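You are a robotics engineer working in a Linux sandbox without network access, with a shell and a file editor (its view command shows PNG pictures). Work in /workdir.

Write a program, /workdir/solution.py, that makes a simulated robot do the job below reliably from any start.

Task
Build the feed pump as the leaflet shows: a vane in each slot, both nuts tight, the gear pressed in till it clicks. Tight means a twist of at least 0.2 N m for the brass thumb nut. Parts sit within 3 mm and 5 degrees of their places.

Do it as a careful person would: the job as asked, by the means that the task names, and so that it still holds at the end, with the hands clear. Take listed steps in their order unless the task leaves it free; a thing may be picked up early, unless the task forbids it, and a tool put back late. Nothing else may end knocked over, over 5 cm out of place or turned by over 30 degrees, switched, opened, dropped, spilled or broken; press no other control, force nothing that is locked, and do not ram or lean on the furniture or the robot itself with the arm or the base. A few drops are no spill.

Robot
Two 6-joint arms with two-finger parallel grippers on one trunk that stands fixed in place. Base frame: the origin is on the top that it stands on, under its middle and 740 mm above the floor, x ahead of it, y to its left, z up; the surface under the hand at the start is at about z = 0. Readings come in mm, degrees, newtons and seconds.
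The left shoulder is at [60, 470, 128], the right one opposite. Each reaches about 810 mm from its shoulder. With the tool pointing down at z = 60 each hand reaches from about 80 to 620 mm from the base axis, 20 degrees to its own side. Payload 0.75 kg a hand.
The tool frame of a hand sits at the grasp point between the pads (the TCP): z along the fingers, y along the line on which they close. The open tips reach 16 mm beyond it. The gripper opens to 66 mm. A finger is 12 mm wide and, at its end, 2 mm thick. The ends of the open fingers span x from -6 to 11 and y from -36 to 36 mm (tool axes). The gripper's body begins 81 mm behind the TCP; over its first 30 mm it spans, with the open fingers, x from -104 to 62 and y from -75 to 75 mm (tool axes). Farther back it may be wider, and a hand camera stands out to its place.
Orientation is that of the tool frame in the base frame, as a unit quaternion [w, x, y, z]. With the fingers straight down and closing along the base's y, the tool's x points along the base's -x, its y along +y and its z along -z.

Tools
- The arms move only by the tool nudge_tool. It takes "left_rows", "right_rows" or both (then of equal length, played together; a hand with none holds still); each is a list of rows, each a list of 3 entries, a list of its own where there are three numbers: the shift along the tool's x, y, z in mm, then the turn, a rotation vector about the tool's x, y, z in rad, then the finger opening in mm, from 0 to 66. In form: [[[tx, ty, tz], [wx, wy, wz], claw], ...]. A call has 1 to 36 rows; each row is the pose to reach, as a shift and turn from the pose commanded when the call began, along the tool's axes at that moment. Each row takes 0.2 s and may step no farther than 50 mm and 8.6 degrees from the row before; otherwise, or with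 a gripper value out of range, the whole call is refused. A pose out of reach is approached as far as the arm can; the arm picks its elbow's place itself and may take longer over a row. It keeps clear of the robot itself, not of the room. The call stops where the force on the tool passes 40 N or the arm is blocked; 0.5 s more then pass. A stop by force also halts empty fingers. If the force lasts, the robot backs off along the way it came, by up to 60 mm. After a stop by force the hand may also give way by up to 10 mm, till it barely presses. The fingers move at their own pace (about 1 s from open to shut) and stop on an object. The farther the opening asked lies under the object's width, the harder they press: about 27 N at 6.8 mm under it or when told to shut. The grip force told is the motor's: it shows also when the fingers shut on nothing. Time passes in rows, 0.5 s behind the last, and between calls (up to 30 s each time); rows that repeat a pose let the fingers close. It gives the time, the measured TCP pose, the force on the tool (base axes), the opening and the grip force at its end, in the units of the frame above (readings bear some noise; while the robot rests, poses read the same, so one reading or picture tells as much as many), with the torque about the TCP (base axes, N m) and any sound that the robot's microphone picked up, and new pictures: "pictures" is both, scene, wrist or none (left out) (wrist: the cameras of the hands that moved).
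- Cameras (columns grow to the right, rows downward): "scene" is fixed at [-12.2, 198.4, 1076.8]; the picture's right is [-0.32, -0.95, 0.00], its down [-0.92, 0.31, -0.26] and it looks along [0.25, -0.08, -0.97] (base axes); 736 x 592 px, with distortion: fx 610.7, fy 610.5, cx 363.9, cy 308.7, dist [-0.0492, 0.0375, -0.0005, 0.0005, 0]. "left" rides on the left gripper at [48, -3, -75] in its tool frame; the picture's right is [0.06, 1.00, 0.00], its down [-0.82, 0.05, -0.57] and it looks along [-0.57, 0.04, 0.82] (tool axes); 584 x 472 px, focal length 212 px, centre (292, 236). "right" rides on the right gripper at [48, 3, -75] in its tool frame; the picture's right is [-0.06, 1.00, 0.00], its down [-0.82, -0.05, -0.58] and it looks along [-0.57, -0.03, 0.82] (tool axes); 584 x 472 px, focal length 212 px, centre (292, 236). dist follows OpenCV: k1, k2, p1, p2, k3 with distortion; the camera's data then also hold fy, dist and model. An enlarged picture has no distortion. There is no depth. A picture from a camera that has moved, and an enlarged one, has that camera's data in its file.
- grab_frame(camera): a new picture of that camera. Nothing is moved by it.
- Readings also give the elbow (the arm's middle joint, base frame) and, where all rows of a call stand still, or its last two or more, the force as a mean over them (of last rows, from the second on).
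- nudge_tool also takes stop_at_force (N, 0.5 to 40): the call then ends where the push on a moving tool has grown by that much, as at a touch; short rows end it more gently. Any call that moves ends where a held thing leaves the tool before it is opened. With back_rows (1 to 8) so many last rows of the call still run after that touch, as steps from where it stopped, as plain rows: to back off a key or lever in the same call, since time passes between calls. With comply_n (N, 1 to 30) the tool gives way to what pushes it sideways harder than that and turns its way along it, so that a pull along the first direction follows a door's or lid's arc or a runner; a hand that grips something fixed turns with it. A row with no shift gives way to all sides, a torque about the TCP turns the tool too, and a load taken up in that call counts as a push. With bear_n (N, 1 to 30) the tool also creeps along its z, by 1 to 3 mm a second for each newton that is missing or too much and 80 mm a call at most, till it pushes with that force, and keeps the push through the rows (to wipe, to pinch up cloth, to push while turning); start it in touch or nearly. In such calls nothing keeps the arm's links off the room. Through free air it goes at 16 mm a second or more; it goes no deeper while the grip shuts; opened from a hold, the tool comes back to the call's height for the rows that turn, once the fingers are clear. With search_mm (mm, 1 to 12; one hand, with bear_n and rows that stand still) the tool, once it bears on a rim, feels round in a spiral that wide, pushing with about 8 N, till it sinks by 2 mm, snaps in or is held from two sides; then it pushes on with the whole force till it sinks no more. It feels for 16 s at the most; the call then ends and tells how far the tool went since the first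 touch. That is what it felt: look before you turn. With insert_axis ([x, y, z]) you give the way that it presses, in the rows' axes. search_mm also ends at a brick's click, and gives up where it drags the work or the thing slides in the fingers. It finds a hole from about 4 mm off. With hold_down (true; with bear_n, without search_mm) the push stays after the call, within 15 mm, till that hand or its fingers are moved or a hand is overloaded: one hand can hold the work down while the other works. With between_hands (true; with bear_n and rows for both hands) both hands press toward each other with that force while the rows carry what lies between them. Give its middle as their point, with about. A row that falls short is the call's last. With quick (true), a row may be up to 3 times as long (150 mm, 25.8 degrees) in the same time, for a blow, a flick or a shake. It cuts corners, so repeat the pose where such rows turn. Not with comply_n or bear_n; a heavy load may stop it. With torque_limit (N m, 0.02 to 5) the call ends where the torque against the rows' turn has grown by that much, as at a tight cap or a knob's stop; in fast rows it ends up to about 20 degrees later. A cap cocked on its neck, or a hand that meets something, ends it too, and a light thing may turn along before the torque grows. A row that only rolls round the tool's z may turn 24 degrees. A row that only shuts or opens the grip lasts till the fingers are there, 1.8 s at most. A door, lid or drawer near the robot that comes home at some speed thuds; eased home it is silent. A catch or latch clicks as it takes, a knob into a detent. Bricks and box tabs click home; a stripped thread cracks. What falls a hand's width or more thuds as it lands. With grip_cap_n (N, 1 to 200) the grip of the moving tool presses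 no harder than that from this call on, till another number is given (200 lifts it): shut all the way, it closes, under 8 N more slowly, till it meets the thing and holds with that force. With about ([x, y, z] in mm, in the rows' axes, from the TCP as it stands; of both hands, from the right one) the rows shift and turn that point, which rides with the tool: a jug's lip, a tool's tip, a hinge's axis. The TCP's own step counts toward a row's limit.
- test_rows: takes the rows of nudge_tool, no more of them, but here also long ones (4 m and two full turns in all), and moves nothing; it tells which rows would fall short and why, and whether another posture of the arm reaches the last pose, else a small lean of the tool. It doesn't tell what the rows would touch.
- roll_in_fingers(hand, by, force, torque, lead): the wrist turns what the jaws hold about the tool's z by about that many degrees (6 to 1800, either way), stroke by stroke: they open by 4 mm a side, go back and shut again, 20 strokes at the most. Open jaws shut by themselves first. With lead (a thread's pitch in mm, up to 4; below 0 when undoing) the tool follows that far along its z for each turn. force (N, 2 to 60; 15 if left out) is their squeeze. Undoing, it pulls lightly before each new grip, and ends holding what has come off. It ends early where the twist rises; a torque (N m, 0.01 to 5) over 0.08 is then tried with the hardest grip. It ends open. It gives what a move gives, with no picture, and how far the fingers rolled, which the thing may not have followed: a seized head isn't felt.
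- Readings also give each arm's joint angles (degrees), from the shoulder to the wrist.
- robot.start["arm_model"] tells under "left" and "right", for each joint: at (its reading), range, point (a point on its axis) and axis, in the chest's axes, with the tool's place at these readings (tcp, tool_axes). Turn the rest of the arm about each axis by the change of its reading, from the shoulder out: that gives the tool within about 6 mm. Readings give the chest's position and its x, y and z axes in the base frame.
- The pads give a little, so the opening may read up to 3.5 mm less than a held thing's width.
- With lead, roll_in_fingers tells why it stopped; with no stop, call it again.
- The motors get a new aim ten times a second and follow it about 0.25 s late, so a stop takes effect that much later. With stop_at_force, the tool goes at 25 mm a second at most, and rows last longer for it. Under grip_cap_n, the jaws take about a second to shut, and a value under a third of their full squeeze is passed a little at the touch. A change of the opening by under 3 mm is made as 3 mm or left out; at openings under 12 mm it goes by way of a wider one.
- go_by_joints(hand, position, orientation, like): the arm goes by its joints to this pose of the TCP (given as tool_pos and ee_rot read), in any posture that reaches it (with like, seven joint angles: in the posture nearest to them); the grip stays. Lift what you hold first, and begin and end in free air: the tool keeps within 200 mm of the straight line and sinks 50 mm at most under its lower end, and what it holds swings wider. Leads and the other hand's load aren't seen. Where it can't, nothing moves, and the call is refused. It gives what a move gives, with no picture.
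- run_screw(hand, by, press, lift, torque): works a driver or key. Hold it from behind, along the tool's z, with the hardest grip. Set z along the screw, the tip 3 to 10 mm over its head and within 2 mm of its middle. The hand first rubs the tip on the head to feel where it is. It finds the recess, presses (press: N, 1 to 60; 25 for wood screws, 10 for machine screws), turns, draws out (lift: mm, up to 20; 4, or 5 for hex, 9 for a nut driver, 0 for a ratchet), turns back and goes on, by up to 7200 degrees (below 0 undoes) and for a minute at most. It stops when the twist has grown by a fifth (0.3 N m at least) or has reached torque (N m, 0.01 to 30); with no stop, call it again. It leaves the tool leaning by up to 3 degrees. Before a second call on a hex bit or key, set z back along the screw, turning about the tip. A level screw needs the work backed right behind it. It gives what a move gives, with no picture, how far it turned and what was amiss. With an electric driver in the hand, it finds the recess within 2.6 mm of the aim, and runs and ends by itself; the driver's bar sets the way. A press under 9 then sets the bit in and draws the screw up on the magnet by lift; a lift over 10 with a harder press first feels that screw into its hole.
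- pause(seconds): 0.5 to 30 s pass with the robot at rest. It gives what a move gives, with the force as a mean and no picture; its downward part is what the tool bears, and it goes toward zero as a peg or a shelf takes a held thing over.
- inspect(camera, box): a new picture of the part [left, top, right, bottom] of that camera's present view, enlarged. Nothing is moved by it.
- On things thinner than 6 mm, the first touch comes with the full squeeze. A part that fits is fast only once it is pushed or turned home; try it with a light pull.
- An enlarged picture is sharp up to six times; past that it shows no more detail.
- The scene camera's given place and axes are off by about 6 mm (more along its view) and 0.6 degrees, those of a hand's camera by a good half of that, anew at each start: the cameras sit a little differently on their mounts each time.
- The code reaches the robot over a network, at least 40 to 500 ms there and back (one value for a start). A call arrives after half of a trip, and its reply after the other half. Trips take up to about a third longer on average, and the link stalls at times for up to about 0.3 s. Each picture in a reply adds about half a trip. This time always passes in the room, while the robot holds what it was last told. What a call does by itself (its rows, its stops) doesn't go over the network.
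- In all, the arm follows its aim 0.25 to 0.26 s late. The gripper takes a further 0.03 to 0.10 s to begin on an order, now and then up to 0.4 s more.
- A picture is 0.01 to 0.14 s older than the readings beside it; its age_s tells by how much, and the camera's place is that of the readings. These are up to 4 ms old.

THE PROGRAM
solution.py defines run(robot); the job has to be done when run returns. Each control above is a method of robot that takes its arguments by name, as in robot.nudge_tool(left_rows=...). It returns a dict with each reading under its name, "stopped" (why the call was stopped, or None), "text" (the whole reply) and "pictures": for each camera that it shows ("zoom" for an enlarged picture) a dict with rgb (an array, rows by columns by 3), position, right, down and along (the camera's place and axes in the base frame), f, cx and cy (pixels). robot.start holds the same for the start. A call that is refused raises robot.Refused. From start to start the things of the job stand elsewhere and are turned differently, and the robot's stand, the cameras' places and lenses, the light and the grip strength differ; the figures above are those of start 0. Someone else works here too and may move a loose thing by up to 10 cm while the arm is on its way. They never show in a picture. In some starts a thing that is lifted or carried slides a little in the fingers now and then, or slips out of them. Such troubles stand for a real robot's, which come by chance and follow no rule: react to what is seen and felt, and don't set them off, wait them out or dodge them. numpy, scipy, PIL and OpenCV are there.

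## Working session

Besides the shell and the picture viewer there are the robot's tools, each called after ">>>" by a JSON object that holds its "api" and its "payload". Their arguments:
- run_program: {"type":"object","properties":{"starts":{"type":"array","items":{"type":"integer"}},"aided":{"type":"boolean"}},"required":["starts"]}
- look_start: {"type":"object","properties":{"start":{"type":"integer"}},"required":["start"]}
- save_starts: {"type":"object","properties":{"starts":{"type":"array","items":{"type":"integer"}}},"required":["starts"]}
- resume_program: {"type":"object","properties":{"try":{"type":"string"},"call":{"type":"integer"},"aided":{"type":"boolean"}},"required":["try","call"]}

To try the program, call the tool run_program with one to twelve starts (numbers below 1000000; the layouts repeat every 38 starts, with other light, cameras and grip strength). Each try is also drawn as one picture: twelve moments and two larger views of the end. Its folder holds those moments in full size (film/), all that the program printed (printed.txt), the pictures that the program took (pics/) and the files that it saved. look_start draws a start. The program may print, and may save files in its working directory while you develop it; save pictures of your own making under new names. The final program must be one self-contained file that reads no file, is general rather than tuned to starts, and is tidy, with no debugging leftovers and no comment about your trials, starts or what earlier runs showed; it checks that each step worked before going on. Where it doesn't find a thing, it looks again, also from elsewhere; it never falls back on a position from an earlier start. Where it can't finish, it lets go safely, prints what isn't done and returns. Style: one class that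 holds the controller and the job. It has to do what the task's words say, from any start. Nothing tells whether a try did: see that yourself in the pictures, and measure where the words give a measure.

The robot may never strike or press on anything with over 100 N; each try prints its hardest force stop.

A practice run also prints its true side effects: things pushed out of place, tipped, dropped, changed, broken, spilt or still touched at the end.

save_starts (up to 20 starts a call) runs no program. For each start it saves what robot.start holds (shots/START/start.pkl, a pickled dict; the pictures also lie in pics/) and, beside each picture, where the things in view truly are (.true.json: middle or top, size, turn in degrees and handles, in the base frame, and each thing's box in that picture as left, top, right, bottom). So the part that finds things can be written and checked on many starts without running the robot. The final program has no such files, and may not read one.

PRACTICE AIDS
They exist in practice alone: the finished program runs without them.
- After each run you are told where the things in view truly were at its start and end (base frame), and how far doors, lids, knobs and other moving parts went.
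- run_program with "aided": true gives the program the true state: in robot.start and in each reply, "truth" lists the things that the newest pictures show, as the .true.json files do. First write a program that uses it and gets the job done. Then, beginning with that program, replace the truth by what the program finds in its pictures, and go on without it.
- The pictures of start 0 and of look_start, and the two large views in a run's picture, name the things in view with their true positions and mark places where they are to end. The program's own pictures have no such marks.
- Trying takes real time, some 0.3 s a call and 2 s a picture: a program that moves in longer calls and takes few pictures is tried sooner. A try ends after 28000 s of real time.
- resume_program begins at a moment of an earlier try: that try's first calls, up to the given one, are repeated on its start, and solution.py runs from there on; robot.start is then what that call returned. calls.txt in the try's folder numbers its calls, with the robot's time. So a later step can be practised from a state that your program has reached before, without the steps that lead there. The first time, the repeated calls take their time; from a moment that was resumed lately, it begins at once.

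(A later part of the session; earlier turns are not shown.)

```bash
cd /workdir; cat src/b_vision.py
```

```text
# ---------------------------------------------------------------- pictures

def make_view(picture, camera):
    """A picture with the camera's pose and the masks that the fits need."""
    rgb = np.asarray(picture['rgb'])
    tone = cv2.GaussianBlur(np.sqrt(rgb.astype(np.float32) + 8), (0, 0), .9)
    tone = 1.5 * tone - .75 * tone.mean(2, keepdims=True)
    return Record(rgb=rgb, tone=tone, camera=camera, f=picture['f'], free=np.ones(rgb.shape[:2], np.uint8),
                  centre=np.array([picture['cx'], picture['cy']]) - .5, occluders=[])


def project(view, points):
    """Pixels and depths of points given in the base frame."""
    local = carry(inverse(view.camera), points)
    depth = np.maximum(local[..., 2], 1)
    return view.f * local[..., :2] / depth[..., None] + view.centre, depth


def sample(image, pixels):
    pixels = np.asarray(pixels, np.float32)
    return cv2.remap(image, pixels[..., 0], pixels[..., 1], cv2.INTER_LINEAR)


def in_sight(view, points):
    pixels, depth = project(view, points)
    inside = ((pixels > 5) & (pixels < np.array(view.free.shape[::-1]) - 6)).all(1) & (depth > 10)
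    inside &= view.free[tuple(np.where(inside, np.rint(pixels).T, 0).astype(int)[::-1])] > 0
    for T, form in view.occluders:
        back = inverse(T)
        inside &= ~concealed(carry(back, points), carry(back, view.camera[:3, 3]), form, .8)
    return inside


def edge_peaks(view, pixels, normals, reach):
    """Offsets and strengths of the edges that cross each sample's normal."""
    steps = np.arange(-int(reach) - 2, int(reach) + 3.)
    tangents = normals[:, ::-1] * (-1, 1)
    across = pixels[:, None] + steps[:, None] * normals[:, None]
    profile = sum(sample(view.tone, across + shift * tangents[:, None]) for shift in (-3, -1.5, 0, 1.5, 3)) / 5
    slope = np.linalg.norm(profile[:, 2:] - profile[:, :-2], axis=2) / 2
    before, here, after = slope[:, :-2], slope[:, 1:-1], slope[:, 2:]
    peak = (here > before) & (here >= after) & (here > np.clip(2.5 * np.median(slope), .03, .12))
    offsets = steps[2:-2] + np.where(peak, .5 * (before - after) / np.minimum(before - 2 * here + after, -1e-9), 0)
    return offsets, np.where(peak, np.sqrt(np.minimum(here, .3)), 0)


def fit_shape(view, form, start, spread, reaches, nudge=np.zeros(6)):
    """Pulls a shape's edges onto those of the picture, searching `reaches` mm to each side.

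    `spread` is the covariance of the start pose. The score is the share of edges that were found.
    """
    T, prior = displaced(start, nudge), np.linalg.inv(spread)
    for reach in reaches:
        edges = visible_edges(form, T, view.camera[:3, 3])
        wanted = len(edges)
        edges = edges[in_sight(view, carry(T, edges[:, :3]))]
        if len(edges) < 12:
            return Record(pose=start, spread=spread, score=0, seen=0)
        points = edges[:, :3]
        pixels, depth = project(view, carry(T, points))
        tangents = project(view, carry(T, points + .1 * edges[:, 3:]))[0] - pixels
        normals = tangents[:, ::-1] * (-1, 1) / (np.linalg.norm(tangents, axis=1)[:, None] + 1e-9)
        scale = view.f / np.median(depth)
        reach = max(3, reach * scale)
        offsets, strengths = edge_peaks(view, pixels, normals, reach)
        for turn in range(8):
            placed = carry(T, points)
            now, depth = project(view, placed)
            gaps = offsets - ((now - pixels) * normals).sum(1)[:, None]
            width = max(.8, .15 * scale, .6 * reach * .75 ** turn)
            votes = strengths * np.exp(-.5 * (gaps / width) ** 2)
            gap, vote = gaps[np.arange(len(gaps)), votes.argmax(1)], votes.max(1)
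            pull = np.c_[view.f * normals, -((now - view.centre) * normals).sum(1)] / depth[:, None]
            pull = pull @ view.camera[:3, :3].T
            slopes = np.c_[pull, np.cross(placed - T[:3, 3], pull)]
            weighted = slopes.T * vote / (vote + .1) / (2 * width) ** 2
            information = weighted @ slopes + prior
            T = displaced(T, np.linalg.solve(information, weighted @ gap + prior @ difference(T, start)))
    found = np.exp(-.5 * (gap / width) ** 2) * vote / (vote + .03)
    return Record(pose=T, spread=np.linalg.inv(information), score=found.mean(), seen=len(points) / wanted,
                  pixels=now, found=found)


def best_fit(view, form, starts, spread, reaches):
    """The best of several fits: from each start, then from poses scattered round the leader."""
    def merit(fit):
        return fit.score * fit.seen ** .5
    best = max((fit_shape(view, form, start, spread, reaches) for start in starts), key=merit)
    if best.score > .3:
        for step in np.random.default_rng(0).multivariate_normal(np.zeros(6), 25 * best.spread, 4):
            best = max(best, fit_shape(view, form, best.pose, spread, (1, .6), step), key=merit)
    if not form.period:
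        best.pose = best.pose @ upright(yaw=heading(inverse(best.pose) @ starts[0]))
    return best


def level_grid(centre, half, z, cell):
    """Points of a level plane; rows run along y, columns along x."""
    xs, ys = (centre[i] + np.arange(-half[i], half[i] + cell / 2, cell) for i in (0, 1))
    return np.dstack(np.meshgrid(xs, ys) + (np.full((len(ys), len(xs)), float(z)),))


def lay_flat(view, image, grid):
    """An image of this view at the points of a grid."""
    pixels, depth = project(view, grid)
    pixels[depth <= 1] = -9
    return sample(image, pixels)


def cast(view, pixels, z):
    """Where the rays through these pixels meet the level plane at height z."""
    rays = np.c_[(np.reshape(pixels, (-1, 2)) - view.centre) / view.f, np.ones(np.size(pixels) // 2)]
    rays = rays @ view.camera[:3, :3].T
    return view.camera[:3, 3] + rays * (z - view.camera[2, 3]) / np.minimum(rays[:, 2:], -.2)


def edge_maps(view, grid, cell, directions=12):
    """For each direction of an edge's normal, how clearly such an edge lies at each cell of a level grid."""
    valid = lay_flat(view, view.free, grid) > 0
    if view.occluders:
        valid[valid] = in_sight(view, grid[valid])
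    shrink = cell * view.f / np.median(project(view, grid[valid])[1]) if valid.any() else 1
    tone = lay_flat(view, cv2.GaussianBlur(view.tone, (0, 0), .35 * shrink) if shrink > 2.5 else view.tone, grid)
    valid = cv2.erode(valid.astype(np.uint8), np.ones((5, 5), np.uint8)) > 0
    gx, gy = (cv2.Sobel(tone, cv2.CV_32F, *order, scale=1 / 8) for order in ((1, 0), (0, 1)))
    xx, xy, yy = (gx * gx).sum(2), (gx * gy).sum(2), (gy * gy).sum(2)
    slopes = [np.sqrt(np.abs(xx * np.cos(a) ** 2 + xy * np.sin(2 * a) + yy * np.sin(a) ** 2)).astype(np.float32)
              for a in np.arange(directions) * np.pi / directions]
    maps = []
    for k, slope in enumerate(slopes):
        clear = np.maximum(slope - 1.5 * slopes[k - directions // 2], 0) / (slope + .25) * valid
        maps.append(cv2.GaussianBlur(cv2.dilate(clear, np.ones((2, 2), np.uint8), anchor=(0, 0)), (0, 0), .7))
    return maps


def match_shape(view, form, centre, half, yaws, cell, count, allowed=None):
    """The likeliest poses, with their scores, of a shape that rests within `half` of `centre`.

    Edges far from the height of its top shift by perspective, so a wide search leaves them out.
    """
    eye, level = view.camera[:3, 3], centre[2] + form.top
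    rim = int(1.5 * form.size / cell) + 6
    grid = level_grid(centre, np.add(half, rim * cell), level, cell)
    maps, grid = edge_maps(view, grid, cell), grid[rim:-rim, rim:-rim]
    rows, columns = grid.shape[:2]
    best, best_yaw = np.zeros((2, rows, columns), np.float32)
    for yaw in yaws:
        T = upright(*centre, yaw) @ form.rest
        edges = visible_edges(form, T, eye)
        edges = edges[np.abs(carry(T, edges[:, :3])[:, 2] - level) < .8 + .7 * cell * (eye[2] - level) / max(half)]
        edges = edges[::1 + len(edges) // 100]
        here, ahead = (cast(view, project(view, carry(T, edges[:, :3] + step * edges[:, 3:]))[0], level)[:, :2]
                       for step in (0, .1))
        cells = np.clip(np.floor((here - centre[:2]) / cell).astype(int) + rim, 0, 2 * rim)
        normals = np.arctan2(*(ahead - here).T[::-1]) + np.pi / 2
        total = np.zeros_like(best)
        for (u, v), k in zip(cells, np.rint(normals / np.pi * len(maps)).astype(int) % len(maps)):
            total += maps[k][v:v + rows, u:u + columns]
        total /= max(len(edges), 12)
        best_yaw[total > best] = yaw
        best = np.maximum(best, total)
    if allowed is not None:
        best *= lay_flat(view, allowed, grid) > 0
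    matches = []
    for _ in range(count):
        v, u = np.unravel_index(best.argmax(), best.shape)
        matches.append((best[v, u], upright(*grid[v, u, :2], centre[2], best_yaw[v, u]) @ form.rest))
        cv2.circle(best, (int(u), int(v)), max(2, int(form.size / cell / 2)), 0, -1)
    return matches


def all_yaws(form, cell):
    return np.linspace(0, form.period, 1 + int(form.period * form.size / cell / 2.5), endpoint=False)


def silhouette(view, form, T, margin=0.):
    pixels, depth = project(view, carry(T, form.corners))
    mask, hull = np.zeros_like(view.free), cv2.convexHull(np.rint(np.clip(pixels, -9999, 9999)).astype(np.int32))
    cv2.fillPoly(mask, [hull], 1)
    cv2.polylines(mask, [hull], True, 1, int(np.clip(2 * margin * view.f / depth.mean(), 1, 200)))
    return mask > 0


def tint_at(view, points):
    """The median tint at those of the points that are in sight."""
    points = points[in_sight(view, points)]
    return np.median(sample(view.tint, project(view, points[None])[0])[0], axis=0) if len(points) else np.zeros(3)


def colours(view):
    """Brightness, red over green and green over blue, all as logarithms."""
    red, green, blue = cv2.split(np.log(cv2.GaussianBlur(view.rgb.astype(np.float32), (0, 0), 1.1) + 6))
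    return np.dstack([green, red - green, green - blue])


def read_table(view):
    """Marks where the view shows bare table and gives each pixel's tint against the table's."""
    colour = colours(view)
    gx, gy = (cv2.Sobel(colour, cv2.CV_32F, *order, scale=1 / 8) * (1, 2, 1) for order in ((1, 0), (0, 1)))
    slope = np.sqrt((gx ** 2 + gy ** 2).sum(2))
    smooth = (slope < .016 + 2.2 * np.median(slope)) & (view.free > 0)
    smooth = cv2.morphologyEx(smooth.astype(np.uint8), cv2.MORPH_OPEN, np.ones((4, 4), np.uint8))
    count, labels, sizes, _ = cv2.connectedComponentsWithStats(smooth, connectivity=4)
    patches = [(k, np.median(colour[labels == k], axis=0)) for k in 1 + np.argsort(-sizes[1:, 4]) if sizes[k, 4] > 150]
    brown = [(k, c) for k, c in patches if .03 < c[1] < .5 and -.05 < c[2] < .15 + 1.5 * c[1] and c[0] > 3.8]
    view.bare, view.tint = np.zeros(smooth.shape, bool), np.zeros_like(colour)
    if not brown:
        return
    seed = (labels == brown[0][0]).astype(np.float32)
    small = cv2.resize(np.dstack([colour * seed[..., None], seed]), None, fx=1 / 8, fy=1 / 8,
                       interpolation=cv2.INTER_AREA)
    small = cv2.GaussianBlur(small, (0, 0), 3) + .02 * cv2.GaussianBlur(small, (0, 0), 12)
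    small = small + 1e-4 * np.r_[brown[0][1], 1].astype(np.float32)
    view.tint = colour - cv2.resize(small[..., :3] / small[..., 3:], smooth.shape[::-1])
    like_table = (np.abs(view.tint[..., 1:]).max(2) < .13) & (np.abs(view.tint[..., 0] + .15) < .5)
    chosen = [k for k, _ in brown if like_table[labels == k].mean() > .7]
    view.bare = np.isin(labels, chosen) & like_table


def red_overlap(view, form, T):
    """How well the shape's silhouette and the red patch that it touches cover each other, from 0 to 1."""
    redness, inside = colours(view)[..., 1], silhouette(view, form, T)
    near = silhouette(view, form, T, 12) & (view.free > 0)
    if not (near & ~inside).any():
        return 0
    red = near & (redness > np.median(redness[near & ~inside]) + .17)
    labels = cv2.connectedComponents(red.astype(np.uint8))[1]
    red &= np.isin(labels, labels[inside])
    return (red & inside).sum() / max(1, (red | inside & near).sum())


def blobs(mask, smallest):
    """The pixels of each patch of a mask, as rows of column and row."""
    count, labels, sizes, _ = cv2.connectedComponentsWithStats(mask.astype(np.uint8))
    return [np.argwhere(labels == k)[:, ::-1] for k in range(1, count) if sizes[k, 4] >= smallest]


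def proposals(view, kind, form, z, clutter):
    """Likely poses of a shape in the clutter of a view."""
    height = view.camera[2, 3]
    if kind == 'vane':
        red = clutter & (view.tint[..., 1] > .17) & (view.tint[..., 2] > -.15)
        spots = [cast(view, blob, z + form.top / 2) for blob in blobs(red, 25)]
        windows = [(spot.mean(0), (5, 5), height / 700, 1) for spot in spots if np.ptp(spot, axis=0).max() < 40]
    elif form is SHAPES[kind]:
        spot = cast(view, np.argwhere(clutter[::4, ::4])[:, ::-1] * 4, z + form.top)
        windows = [((spot.min(0) + spot.max(0)) / 2, np.ptp(spot, axis=0)[:2] / 2 + 5, .7 + form.size / 40, 4)]
    else:
        depth = cv2.distanceTransform((~view.bare).astype(np.uint8), cv2.DIST_L2, 3) * height / view.f
        spot = cast(view, np.argwhere((clutter & (depth > 4) & (depth < 30))[::3, ::3])[:, ::-1] * 3, z + form.top)
        windows = []
        while len(spot):
            near = np.abs(spot - spot[np.abs(spot - spot[0]).max(1) < 40].mean(0)).max(1) < 40
            windows.append((spot[near].mean(0), np.ptp(spot[near], axis=0)[:2] / 2 + 6, .4 + form.size / 30, 1))
            spot = spot[~near]
    allowed = cv2.dilate(clutter.astype(np.uint8), np.ones((61, 61), np.uint8))
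    matches = [match for centre, half, cell, count in windows for match in
               match_shape(view, form, np.r_[centre[:2], z], half, all_yaws(form, cell), cell, count, allowed)]
    return [T for score, T in sorted(matches, key=lambda match: -match[0])[:6] if score > .13]


def telling(fit):
    """Ranks fits of different shapes; a small shape finds its edges more easily by chance."""
    return fit.score * (fit.form.size * fit.seen) ** .25


def distance_map(mask):
    """The distance of each cell of the table's map from the marked ones; below zero among them."""
    outside, inside = (cv2.distanceTransform(m.astype(np.uint8), cv2.DIST_L2, 5) for m in (~mask, mask))
    return MAP_CELL * np.clip(outside - inside, -999, 999)


def turned_round(T):
    return T @ upright(yaw=np.pi)


def recognise(view, kind, form, start, spread):
    """A fit of a shape near a proposal, if its edges, colour and surroundings bear it out."""
    around = silhouette(view, form, start, 11) & ~silhouette(view, form, start, 6) & (view.free > 0)
    if not around.any() or view.bare[around].mean() < .35:
        return None
    if kind == 'block':
        fitting = np.array([(x, 0, 22) for x in range(72, 82)])
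        if tint_at(view, carry(start, np.c_[oblong(52, 32, 12), np.full(8, 31)]))[1] > -.3:
            return None
        if tint_at(view, carry(start, fitting))[1] < tint_at(view, carry(turned_round(start), fitting))[1]:
            start = turned_round(start)
    fit = best_fit(view, form, [start], spread, (2, 1) if kind == 'vane' else (5, 2.5, 1.2))
    if fit.score < .42 or fit.seen < .6:
        return None
    fit.kind, fit.form, fit.around = kind, form, view.bare[around].mean()
    return fit
```

```bash
cd /workdir; cat src/c_arm.py
```

```text
# ---------------------------------------------------------------- the controller

ARM_ERRORS = np.r_[np.array([1.5, 1.5, 1.5, 3, 3, 3]) * DEG, .005, .015, .015, .03, .03, .003, 10, 10, 10]
EASY_POSTURE = np.array([50, 25, 85, 0, 70, 0]) * DEG
LOCAL_ERRORS = np.r_[.7, .7, .8, np.full(3, .25 * DEG)]
FIT_ERRORS = np.r_[.12, .12, .6, .5 * DEG, .5 * DEG, .15 * DEG]
JOINT_STIFFNESS = np.array([43, 265, 227, 10, 37, 10]) * 1000.
JOINT_SAG = np.array([(0, 0, -.25, 0, -.05, 0), (0, -1.03, -.08, 0, 0, 0), (0, -.14, -.04, 0, 0, 0)]) * DEG
JOINT_FRICTION = np.array([(.09, .35, .3, .09, .17, .11), (0, .55, 0, 0, 0, 0), (0, .08, .02, 0, 0, 0)]) * DEG
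JOINT_SCATTER = np.array([.05, .12, .08, .12, .14, .1]) * DEG
CAMERA_MOUNTS = {'left': pose((47, -2.9, -74.7), rotation((-.4895, -.4613, 1.459))),
                 'right': pose((47, 2.9, -74.7), rotation((-.4684, -.4975, 1.5738)))}
PICTURE_SIZE = np.array([584, 472])
TIP = np.array([3.4, 0, 16])
TIP_CORNERS = np.array([(-1.5, 0, 16), (8.4, 0, 16)])
OPEN = 66
ATTEMPTS = 12
STROKE = 180 * DEG
GRASP_ERRORS = np.r_[.6, .4, .6, 1 * DEG, .7 * DEG, 1.5 * DEG]
SLIDE_ERRORS = np.r_[3, .4, 3, 1 * DEG, 8 * DEG, 1.5 * DEG]
LIKE_POSE = np.r_[12, 12, 12, np.full(3, 7 * DEG)]
TRAVEL_LEVEL = 105
DETOURS = [(370, 150), (290, 150), (330, 300)]
MAP_CELL, CLUTTER_TOP, LEAFLET_TOP, LEAFLET_SLOPE = 3, 28, 270, .25
MAP = level_grid((330, 40), (420, 660), 0, MAP_CELL)
POSTS = [(0, 0, 48, 118), (0, 0, 20, 1000), (60, 470, 75, 200), (60, -470, 75, 200)]
Trouble = RuntimeError
PARKING = {'left': 35 * DEG, 'right': 5 * DEG}
LOOKOUTS = {'left': [(250, -6, (10, -35, -80)), (430, 8, (-78, -48, -18, 10))],
            'right': [(250, -6, (25, 75)), (430, 8, (78, 50, 22))]}
SURVEY_BOX = [160, 0, 425, 214]


class PumpBuilder:
    """Finds the parts, keeps the arms calibrated against them and builds the pump.

    One Kalman filter holds what the arms' readings hide (joint offsets, a shift of the base and
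    an error that fades with motion) together with the place and heading of each thing.
    """

    def __init__(self, robot):
        self.robot = robot
        self.reply = robot.start
        self.state, self.spread = np.zeros(0), np.zeros((0, 0))
        self.things = [Record(kind=kind, form=SHAPES[kind], slot=self.add_unknowns(np.ones(4)), base=None,
                              found=False, fast=False, last_seen=None, moves=0) for kind in KIT]
        self.block = self.things[0]
        self.arms = [self.make_arm(hand) for hand in HANDS]
        self.views, self.room, self.costs, self.snapped = [], None, {}, False

    # ------------------------------------------------------------ kinematics

    def make_arm(self, hand):
        model, chest = self.robot.start['arm_model'][hand], np.array(self.robot.start['chest position'])
        axes = np.array(model['axis'])[JOINTS]
        arm = Record(hand=hand, zero=np.array(model['at'])[JOINTS] * DEG,
                     limits=np.array(model['range'])[JOINTS] * DEG,
                     axes=axes / np.linalg.norm(axes, axis=1)[:, None],
                     points=np.array(model['point'])[JOINTS] + chest,
                     home=pose(chest + model['tcp'], rotation(rotation_vector(np.array(model['tool_axes']).T))),
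                     slot=self.add_unknowns(np.r_[ARM_ERRORS, LOCAL_ERRORS]), mount=CAMERA_MOUNTS[hand],
                     drift=np.zeros(6), opening=OPEN, held=None, grip=None, in_step=False, knows_block=False,
                     bumps=0, failures=[], focal=self.robot.start['pictures'][hand]['f'])
        arm.joints = arm.zero.copy()
        arm.looked_from = arm.aim = arm.zero.copy()
        return arm

    def chain(self, arm, joints):
        """The tool's pose and its Jacobian."""
        R, shift, axes, points = np.eye(3), np.zeros(3), [], []
        for axis, point, angle in zip(arm.axes, arm.points, joints - arm.zero):
            axes.append(R @ axis)
            points.append(R @ point + shift)
            R = R @ rotation(axis * angle)
            shift = points[-1] - R @ point
        T = pose(shift, R) @ arm.home
        return T, np.vstack([np.cross(axes, T[:3, 3] - np.array(points)).T, np.transpose(axes)])

    def true_chain(self, arm, joints):
        errors = self.state[arm.slot]
        T, jacobian = self.chain(arm, joints + errors[:6] + errors[6:12] * (joints - EASY_POSTURE))
        return displaced(T, errors[15:] + np.r_[errors[12:15], 0, 0, 0]), jacobian

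    def tool(self, arm):
        """Where the tool truly is."""
        return self.true_chain(arm, arm.joints)[0]

    def iterate(self, arm, target, joints):
        for _ in range(25):
            T, jacobian = self.true_chain(arm, joints)
            error = difference(T, target)
            if np.abs(error * (1, 1, 1, 200, 200, 200)).max() < .01:
                return joints
            step = np.linalg.lstsq(jacobian, error, rcond=None)[0]
            joints = joints + step / max(1, np.abs(step).max() / .4)
        return None

    def bearing(self, arm, position):
        """Direction and distance of a place from the arm's waist."""
        x, y = np.asarray(position)[:2] - arm.points[0, :2]
        return np.arctan2(y, x), np.hypot(x, y)

    def solve(self, arm, target, near=None):
        """The joint readings at which the tool truly has this pose, or None.

        Without readings to stay `near`, a margin is kept to the limits of the joints.
        """
        seed = near
        if near is None:
            swing = wrapped(self.bearing(arm, target[:3, 3])[0] - self.bearing(arm, arm.home[:3, 3])[0])
            roll = arm.zero[5] + (heading(target) - heading(arm.home) - swing) * np.sign(arm.axes[5, 2])
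            seed = np.r_[arm.zero[0] + swing * arm.axes[0, 2], EASY_POSTURE[1:5], wrapped(roll)]
        joints = self.iterate(arm, target, seed)
        if joints is None:
            return None
        margin = 1 * DEG if near is not None else 7 * DEG
        room = np.minimum(joints - arm.limits[:, 0], arm.limits[:, 1] - joints).min()
        return joints if room > margin and joints[2] > 22 * DEG + margin and abs(joints[3]) < 1.3 else None

    def leaned(self, arm, target, angle):
        """The pose with the fingers swung outward from the arm's waist, about their tips."""
        around, tip = self.bearing(arm, target[:3, 3])[0], pose(carry(target, TIP))
        return tip @ pose(R=rotation(angle * np.array([np.sin(around), -np.cos(around), 0]))) @ inverse(tip) @ target

    def solve_loosely(self, arm, target, near=None):
        """Like `solve`, but the tool may lean as far as it has to."""
        for angle in (0, 4, -6, 8, 12, -14, 17, 23, 30):
            joints = self.solve(arm, self.leaned(arm, target, angle * DEG), near)
            if joints is not None:
                return joints
        return None

    # ------------------------------------------------------------ motion

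    def note(self, reply):
        self.reply = reply
        self.snapped |= 'snap' in reply['text'].partition('heard:')[2]
        for arm in self.arms:
            read = pose(reply[arm.hand + '_tool_pos'], from_quaternion(reply[arm.hand + '_ee_rot']))
            joints = np.array(reply[arm.hand + '_joint angles'])[JOINTS] * DEG
            T, jacobian = self.chain(arm, joints)
            weights = np.r_[np.full(3, 1 / .07 ** 2), np.full(3, 1 / (.05 * DEG) ** 2)]
            normal = jacobian.T * weights @ jacobian + np.eye(6) / (.05 * DEG) ** 2
            arm.joints = joints + np.linalg.solve(normal, jacobian.T * weights @ difference(T, read))
        return reply

    def width(self, arm):
        return self.reply[arm.hand + '_gripper_width']

    def aim_for(self, arm, joints, senses=0):
        """The aim that holds these readings against gravity, and friction if the joints are to move."""
        reach = self.bearing(arm, self.chain(arm, joints)[0][:3, 3])[1] / 400
        load = np.array([1, reach, reach * HANDLING[arm.held.kind].weight if arm.held else 0])
        return joints + arm.drift + load @ JOINT_SAG + senses * (load @ JOINT_FRICTION)

    def get_in_step(self, arm):
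        """Rows count from the last order, which a stop leaves unknown; this gives a known one."""
        aim, arm.in_step = self.aim_for(arm, arm.joints), True
        T = self.chain(arm, aim)[0]
        try:
            self.note(self.robot.go_by_joints(hand=arm.hand, position=T[:3, 3].tolist(), like=np.insert(
                aim / DEG, 2, 0).tolist(), orientation=to_quaternion(T[:3, :3])))
        except self.robot.Refused:
            aim = arm.joints
        arm.aim = aim

    def play(self, arm, aims, **options):
        """Sends joint aims as rows; false if the robot stopped short."""
        aims, k = [arm.aim, *aims], 1
        while k < len(aims):
            step = difference(self.chain(arm, aims[k - 1])[0], self.chain(arm, aims[k])[0])
            if np.linalg.norm(step[:3]) > 48 or np.linalg.norm(step[3:]) > 8.2 * DEG:
                aims.insert(k, (aims[k - 1] + aims[k]) / 2)
            else:
                k += 1
        for batch in np.array_split(aims[1:], (len(aims) + 34) // 36):
            back = inverse(self.chain(arm, arm.aim)[0])
            steps = [back @ self.chain(arm, aim)[0] for aim in batch]
            rows = [[T[:3, 3].tolist(), rotation_vector(T[:3, :3]).tolist(), float(arm.opening)] for T in steps]
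            self.note(self.robot.nudge_tool(**{arm.hand + '_rows': rows}, **options))
            arm.aim = batch[-1]
            stop = self.reply['stopped']
            if stop:
                arm.aim = arm.joints
            if arm.held is not None and ('held thing' in (stop or '') or self.width(arm) < arm.held_width - 2.5):
                self.let_slip(arm)
            if stop:
                return False
        return True

    def let_slip(self, arm):
        thing, arm.held = arm.held, None
        self.forget(thing, self.tool(arm)[:3, 3])
        raise Trouble(f'the {thing.kind} slipped out')

    def eased_path(self, arm, stations, pace):
        """Readings for each row on the way through the stations, slow at the start and at the end."""
        stations, lengths = np.vstack([arm.joints, *stations]), [0]
        for start, end in zip(stations, stations[1:]):
            step = self.chain(arm, (start + end) / 2)[1] @ (end - start)
            lengths.append(lengths[-1] + max(np.linalg.norm(step[:3]), np.linalg.norm(step[3:]) * pace / (7 * DEG)))
        marks = [0]
        while len(marks) == 1 or marks[-1] < lengths[-1]:
            marks.append(marks[-1] + min(pace, 6 + marks[-1], 2 + .5 * (lengths[-1] - marks[-1])))
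        return np.array([np.interp(marks, lengths, readings) for readings in stations.T]).T

    def drive(self, arm, stations, pace=35, free=True, **options):
        """Leads the joints through these readings, each with a lead that overcomes its friction."""
        if not arm.in_step:
            self.get_in_step(arm)
        path = self.eased_path(arm, stations, pace)
        senses = np.clip(np.diff(path, axis=0) / (.002 * DEG), -1, 1)
        aims = [self.aim_for(arm, joints, sense) for joints, sense in zip(path[1:], senses)]
        done = self.play(arm, aims + [aims[-1]] * 2 + [self.aim_for(arm, path[-1])], **options)
        if free and not done:
            stop, back = self.reply['stopped'], np.abs(path - arm.joints).sum(1).argmin()
            self.drive(arm, [path[max(0, back - 2)]], 10, False)
            arm.bumps += 1
            raise Trouble(stop)
        if free:
            error = path[-1] - arm.joints
            arm.drift = .9 * arm.drift + .2 * np.clip(error, -.5 * DEG, .5 * DEG)
            arm.in_step = np.abs(error).max() < 1.2 * DEG
        return done

    def miss(self, arm, target, point):
        """How far a point of the tool is from where the target pose has it, and the Jacobian of that."""
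        T, jacobian = self.true_chain(arm, arm.joints)
        return difference(T @ pose(point), target @ pose(point)), lever(T[:3, :3] @ point) @ jacobian

    def settle(self, arm, target, point=TIP, within=(.4, 1.3, .6 * DEG), tries=6, free=True, slope=(0, 0)):
        """Trims the pose till `point` is `within` (sideways, in height, in turn) of its place.

        Sideways counts from a line through that place with this `slope`. Small steps of a joint scatter, so
        each round moves only the joints that are worth it; one that stuck gets more lead the next time.
        """
        weights, stuck = np.diag(1 / np.repeat(within, (2, 1, 3))), np.zeros(6)
        weights[:2, 2] = -np.array(slope) / within[0]
        for attempt in range(tries + 1):
            error, jacobian = (weights @ part for part in self.miss(arm, target, point))
            if max(np.hypot(*error[:2]), abs(error[2]), np.linalg.norm(error[3:])) < 1:
                return True
            if attempt == tries:
                return False
            options = []
            for chosen in (list(c) for n in range(1, 7) for c in combinations(range(6), n)):
                step = np.zeros(6)
                step[chosen] = np.linalg.lstsq(jacobian[:, chosen], error, rcond=None)[0]
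                scatter = (jacobian[:, chosen] * JOINT_SCATTER[chosen]) ** 2
                options.append((((error - jacobian @ step) ** 2).sum() + .3 * scatter.sum(), step))
            start, step = arm.joints, min(options, key=lambda option: option[0])[1]
            stuck *= stuck * step > 0
            if not self.drive(arm, [start + step + stuck], free=free):
                return False
            stuck = (stuck + np.sign(step) * JOINT_SCATTER * .6) * ((arm.joints - start) * step < .3 * step ** 2)

    def lag(self, arm, target):
        """How far the hand is above a target."""
        return -self.miss(arm, target, TIP)[0][2]

    def give(self, arm):
        """How far the joints, and with them the hand, give way to a push of 1 N from below."""
        rates = self.chain(arm, arm.joints)[1][2]
        return rates / JOINT_STIFFNESS, rates @ (rates / JOINT_STIFFNESS)

    def lower(self, arm, target, force, within, swing=None):
        """Sinks to `within` mm of a target below; false if something holds the hand up against that force.

        With `swing`, the joints' change for a rise of 1 mm, it goes by that and not in a straight line.
        """
        most, short = min(1.5 + force * self.give(arm)[1], 12), 0
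        while (gap := self.lag(arm, target)) > within:
            depth = min(gap + short, most)
            if swing is None:
                done = self.glide(arm, raised(target, gap - depth), 5, free=False)
            else:
                done = self.drive(arm, [arm.joints - depth * swing], 4, free=False)
            sunk = gap - self.lag(arm, target)
            short = max(depth - sunk, 0)
            if not done or short > .7 * most and sunk < .15:
                return gap - sunk < within
        return True

    def glide(self, arm, target, pace=20, **options):
        """A straight move of the tool; it leans only where it could not reach otherwise."""
        stations = self.line_of_stations(arm, arm.joints, target)
        if not stations:
            raise Trouble('a pose is out of reach')
        return self.drive(arm, stations, pace, **options)

    def line_of_stations(self, arm, joints, target):
        start, stations = self.true_chain(arm, joints)[0], []
        step = difference(start, target)
        count = int(max(np.linalg.norm(step[:3]) / 30, np.linalg.norm(step[3:]) / (15 * DEG))) + 1
        for k in range(count):
            joints = self.solve_loosely(arm, displaced(start, step * (k + 1) / count), joints)
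            if joints is None:
                return []
            stations.append(joints)
        return stations

    def above(self, arm, joints):
        """Stations that take the hand straight up till it, and what it holds, clears all on the table."""
        T = self.true_chain(arm, joints)[0]
        rise = TRAVEL_LEVEL - carry(T, self.outline(arm)[:, :3])[:, 2].min()
        return self.line_of_stations(arm, joints, raised(T, rise)) if rise > 3 else []

    def travel(self, arm, target):
        """Up, across on a way that clears the tall things, and down to the target."""
        goal = self.solve_loosely(arm, target)
        if goal is None:
            raise Trouble('a pose is out of reach')
        if np.linalg.norm(target[:3, 3] - self.parking(arm)[:3, 3]) > 1:
            self.park(self.other(arm))
        up, down = self.above(arm, arm.joints), self.above(arm, goal)[::-1] + [goal]
        ends = [(up or [arm.joints])[-1], down[0]]
        ways = [[]] + [[self.drawn_in(arm, joints, *via) for joints in ends] for via in DETOURS]
        ways.sort(key=lambda way: self.crowding_along(arm, [ends[0], *way, ends[1]]) + len(way))
        self.drive(arm, up + ways[arm.bumps % len(ways)] + down, 45)
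        arm.bumps = 0

    def drawn_in(self, arm, joints, distance, height):
        """The same swing of the waist and roll of the wrist, with the hand elsewhere."""
        around = self.bearing(arm, self.true_chain(arm, joints)[0][:3, 3])[0]
        inner = self.solve_loosely(arm, self.polar_pose(arm, around, distance, height))
        return joints if inner is None else np.r_[inner[:5], joints[5]]

    def polar_pose(self, arm, around, distance, height, lean=0):
        """A pose by direction and distance from the arm's waist, with the camera on the inner side."""
        x, y = arm.points[0, :2] + distance * np.array([np.cos(around), np.sin(around)])
        return tool_down((x, y, height), around + np.pi, lean)

    def other(self, arm):
        return self.arms[arm is self.arms[0]]

    def parking(self, arm):
        return self.polar_pose(arm, PARKING[arm.hand], 230, 290)

    def park(self, arm):
        if np.linalg.norm(difference(self.tool(arm), self.parking(arm))[:3]) > 60:
            self.travel(arm, self.parking(arm))

    def set_fingers(self, arm, opening, **options):
        arm.opening = float(np.clip(opening, 0, OPEN))
        return self.play(arm, [arm.aim], **options)

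    def twist(self, arm, opening, angle):
        """Sets the fingers, then rolls the hand clockwise; gives the twist in N m that it bears at the end."""
        turns = [*np.linspace(0, angle, int(abs(angle) / (23 * DEG)) + 2), angle, angle, angle]
        rows = [[[0, 0, 0], [0, 0, float(turn)], opening] for turn in turns]
        self.note(self.robot.nudge_tool(**{arm.hand + '_rows': rows}))
        arm.aim, arm.opening = arm.aim - np.eye(6)[5] * angle * np.sign(arm.axes[5, 2]), opening
        if self.reply['stopped']:
            arm.aim = arm.joints
            raise Trouble(self.reply['stopped'])
        return self.reply[arm.hand + '_wrist_torque'][2]

    # ------------------------------------------------------------ the filter

    def add_unknowns(self, errors):
        count = len(self.state)
        self.state = np.r_[self.state, np.zeros(len(errors))]
        self.spread = np.pad(self.spread, (0, len(errors)))
        slot = np.arange(count, len(self.state))
        self.spread[slot, slot] = np.square(errors)
        return slot

    def put(self, thing, T, error, turn_error, height_error=.2):
        """Forgets what was known of a thing's place and takes this one; a fitted part's is on the block."""
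        T = T @ inverse(thing.form.rest)
        self.state[thing.slot] = *T[:3, 3], heading(T)
        self.spread[thing.slot], self.spread[:, thing.slot] = 0, 0
        self.spread[thing.slot, thing.slot] = np.square([error, error, height_error, turn_error])

    def forget(self, thing, last_seen=None):
        thing.last_seen = self.place_of(thing)[:3, 3] if last_seen is None else last_seen
        thing.found, thing.fast, thing.base = False, False, None

    def unsettle(self, thing, error, turn_error):
        """Allows for a shift of the thing that has not been seen."""
        self.spread[thing.slot, thing.slot] += np.square([error, error, 0, turn_error])

    def place_of(self, thing):
        T = upright(*self.state[thing.slot]) @ thing.form.rest
        return T if thing.base is None else self.place_of(thing.base) @ T

    def fade_local_error(self, arm, keep=None):
        if keep is None:
            keep = np.exp(-np.sum(((arm.joints - arm.looked_from) / (.5, .5, .5, .5, .5, 1.5)) ** 2) - .002)
        local, arm.looked_from = arm.slot[15:], arm.joints
        self.state[local] *= keep
        self.spread[local] *= keep
        self.spread[:, local] *= keep
        self.spread[local, local] += (1 - keep ** 2) * LOCAL_ERRORS ** 2

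    def sighting_slopes(self, arm, thing):
        """How the unknowns shift the pose at which this arm's camera sees a thing."""
        (T, jacobian), place = self.true_chain(arm, arm.joints), self.place_of(thing)[:3, 3]
        slopes = np.zeros((6, len(self.state)))
        slopes[:, arm.slot] = -lever(place - T[:3, 3]) @ np.c_[jacobian, jacobian * (arm.joints - EASY_POSTURE),
                                                               np.eye(6)[:, :3], np.eye(6)]
        frame = np.eye(4)
        for link in filter(None, (thing.base, thing)):
            origin = carry(frame, self.state[link.slot[:3]])
            slopes[:, link.slot] = (lever(place - origin) @ np.kron(np.eye(2), frame[:3, :3]))[:, [0, 1, 2, 5]]
            frame = self.place_of(link)
        return slopes

    def absorb(self, arm, thing, fit):
        """Learns from a sighting, unless it is too far from what was expected."""
        T, slopes = self.place_of(thing), self.sighting_slopes(arm, thing)
        to_foot = lever(-T[:3, 2] * thing.form.edges[:, 2].max())
        expected = slopes @ self.spread @ slopes.T + 4 * fit.spread + to_foot * FIT_ERRORS ** 2 @ to_foot.T
        surprise = difference(T, fit.pose)
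        if surprise @ np.linalg.solve(expected, surprise) > 40:
            return False
        gain = self.spread @ slopes.T @ np.linalg.inv(expected)
        self.state += gain @ surprise
        self.spread -= gain @ expected @ gain.T
        return True

    # ------------------------------------------------------------ looking

    def box_round(self, arm, points):
        """The part of the hand camera's picture that shows these points."""
        whole = Record(camera=self.tool(arm) @ arm.mount, f=arm.focal, centre=PICTURE_SIZE / 2)
        pixels = np.clip(project(whole, points)[0], 0, PICTURE_SIZE)
        size = np.clip((np.ptp(pixels, axis=0) / PICTURE_SIZE).max(), 1 / 6, 1) * PICTURE_SIZE
        corner = np.clip((pixels.min(0) + pixels.max(0) - size) / 2, 0, PICTURE_SIZE - size)
        return np.rint(np.r_[corner, corner + size]).astype(int).tolist()

    def photograph(self, arm, points=None):
        """A view from the hand's camera, enlarged to show these points or all that lies before the fingers."""
        box = SURVEY_BOX if points is None else self.box_round(arm, points)
        picture = self.robot.inspect(camera=arm.hand, box=box)['pictures']['zoom']
        view = make_view(picture, self.tool(arm) @ arm.mount)
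        for side in (-1, 1):
            corners = project(view, carry(self.tool(arm), finger_corners(self.width(arm), side)))[0]
            ends = [corners[k] + 40 * (corners[k] - corners[near]) for k, near in ((4, 3), (0, 1))]
            wedge = np.rint(np.vstack([corners, ends])).astype(np.int32)
            cv2.fillPoly(view.free, [wedge], 0)
            cv2.polylines(view.free, [wedge], True, 0, int(4 + view.f / 80))
        return view

    def standing(self):
        """The things whose place is known and that no hand holds."""
        return [thing for thing in self.things if thing.found and (thing.base or thing).found
                and all(thing is not arm.held for arm in self.arms)]

    def occluders(self, arm, but=None):
        solids = [(self.place_of(thing), thing.form) for thing in self.standing() if thing is not but]
        if arm.held is not None and arm.held is not but:
            solids.append((self.tool(arm) @ arm.grip, arm.held.form))
        return solids

    def calibrate_camera(self, arm):
        """Finds the camera's place on the hand from the open fingers' edges."""
        edges = []
        for side in (-1, 1):
            corners = finger_corners(self.width(arm), side)
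            edges += [line(a, b, .7) for a, b in zip(corners, corners[1:])]
        fingers, T = shape(0, edges, []), self.tool(arm)
        view = self.photograph(arm, carry(T, [(14, -52, 14), (14, 52, 14), (-16, -48, -24), (-16, 48, -24)]))
        view.free[:] = 1
        points = fingers.edges[::3, :3]
        outward = np.cross(fingers.edges[::3, 3:], points - arm.mount[:3, 3]) * -np.sign(points[:, 1:2])
        outward /= np.linalg.norm(outward, axis=1)[:, None]
        shifts = np.mgrid[-9:10, -9:10, -10:11].reshape(3, -1).T
        light, dark = (sample(view.tone.mean(2), project(view, carry(T, points + shifts[:, None] + gap * outward))[0])
                       for gap in (.8, -.8))
        start = T @ pose(shifts[np.clip(light - dark, -1, 2).mean(1).argmax()])
        turning = lever(-T[:3, :3] @ arm.mount[:3, 3])
        spread = turning @ np.diag(np.r_[3., 3, 3, np.full(3, .5 * DEG)] ** 2) @ turning.T
        fit = fit_shape(view, fingers, start, spread, (2, 1, .5))
        if fit.score > .7:
            arm.mount = inverse(fit.pose) @ view.camera
        return fit.score > .7

    def doubts(self, arm, thing):
        """The spread of the pose at which a thing will be seen, and how far aside it may be."""
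        slopes = self.sighting_slopes(arm, thing)
        spread = slopes @ self.spread @ slopes.T + np.diag(FIT_ERRORS ** 2)
        return spread, 3.5 * np.sqrt(max(spread[0, 0], spread[1, 1]))

    def sight(self, arm, thing):
        """Looks at a thing where it is expected; false if it isn't there. Its top plate also tells of the block."""
        self.fade_local_error(arm)
        view = self.photograph(arm, surroundings(thing.form, self.place_of(thing), 4 + self.doubts(arm, thing)[1]))
        plates = [part for part in self.things if part.base is thing and part.fast and part.form.size > 50]
        return any([self.measure(arm, part, view) for part in plates[-1:] + [thing]])

    def measure(self, arm, thing, view):
        """Fits a thing to a view from where the arm is now, and learns from that."""
        (spread, doubt), T = self.doubts(arm, thing), self.place_of(thing)
        view.camera, view.occluders = self.tool(arm) @ arm.mount, self.occluders(arm, thing)
        starts = [T]
        if doubt > 3:
            foot, step = T @ inverse(thing.form.rest), 4 * DEG
            swing = int(min(3 * np.sqrt(spread[5, 5]), thing.form.period / 2) / step)
            matches = match_shape(view, thing.form, foot[:3, 3], (doubt, doubt), heading(foot) + step * np.arange(
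                -swing, swing + 1), .2 + thing.form.size / 70, 1 + 2 * (doubt > 8))
            starts += [start for _, start in matches]
        reaches = (6, 3, 1.5, .8) if doubt > 20 else (3, 1.5, .8) if doubt > 6 else (1.5, .8)
        fit = best_fit(view, thing.form, starts, 4 * spread, reaches)
        if thing.kind == 'vane' and thing.base is None:
            fit.score *= min(1, red_overlap(view, thing.form, fit.pose) / .7)
        return fit.score > .45 and fit.seen > .12 and self.absorb(arm, thing, fit)

    def sight_held(self, arm):
        """Measures how the held thing sits in the fingers, where it may have slid."""
        T, form = self.tool(arm), arm.held.form
        view = self.photograph(arm, surroundings(form, T @ arm.grasped, 10))
        axes = np.kron(np.eye(2), T[:3, :3])
        tight, loose = (axes @ np.diag(errors ** 2) @ axes.T for errors in (GRASP_ERRORS, SLIDE_ERRORS))
        fit = best_fit(view, form, [T @ arm.grasped], tight, (1.5, .8, .5))
        if fit.score < .8:
            slides = [T @ pose((x, 0, z)) @ arm.grasped for x in (-6, -3, 0, 3, 6) for z in (-3, 0, 3, 6)]
            slid = best_fit(view, form, slides, loose, (2.5, 1.2, .5))
            if slid.score > max(fit.score + .08, .45):
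                fit, arm.grasped = slid, inverse(T) @ slid.pose
        if fit.score > .4:
            arm.grip = inverse(T) @ fit.pose
        return fit.score > .4
```

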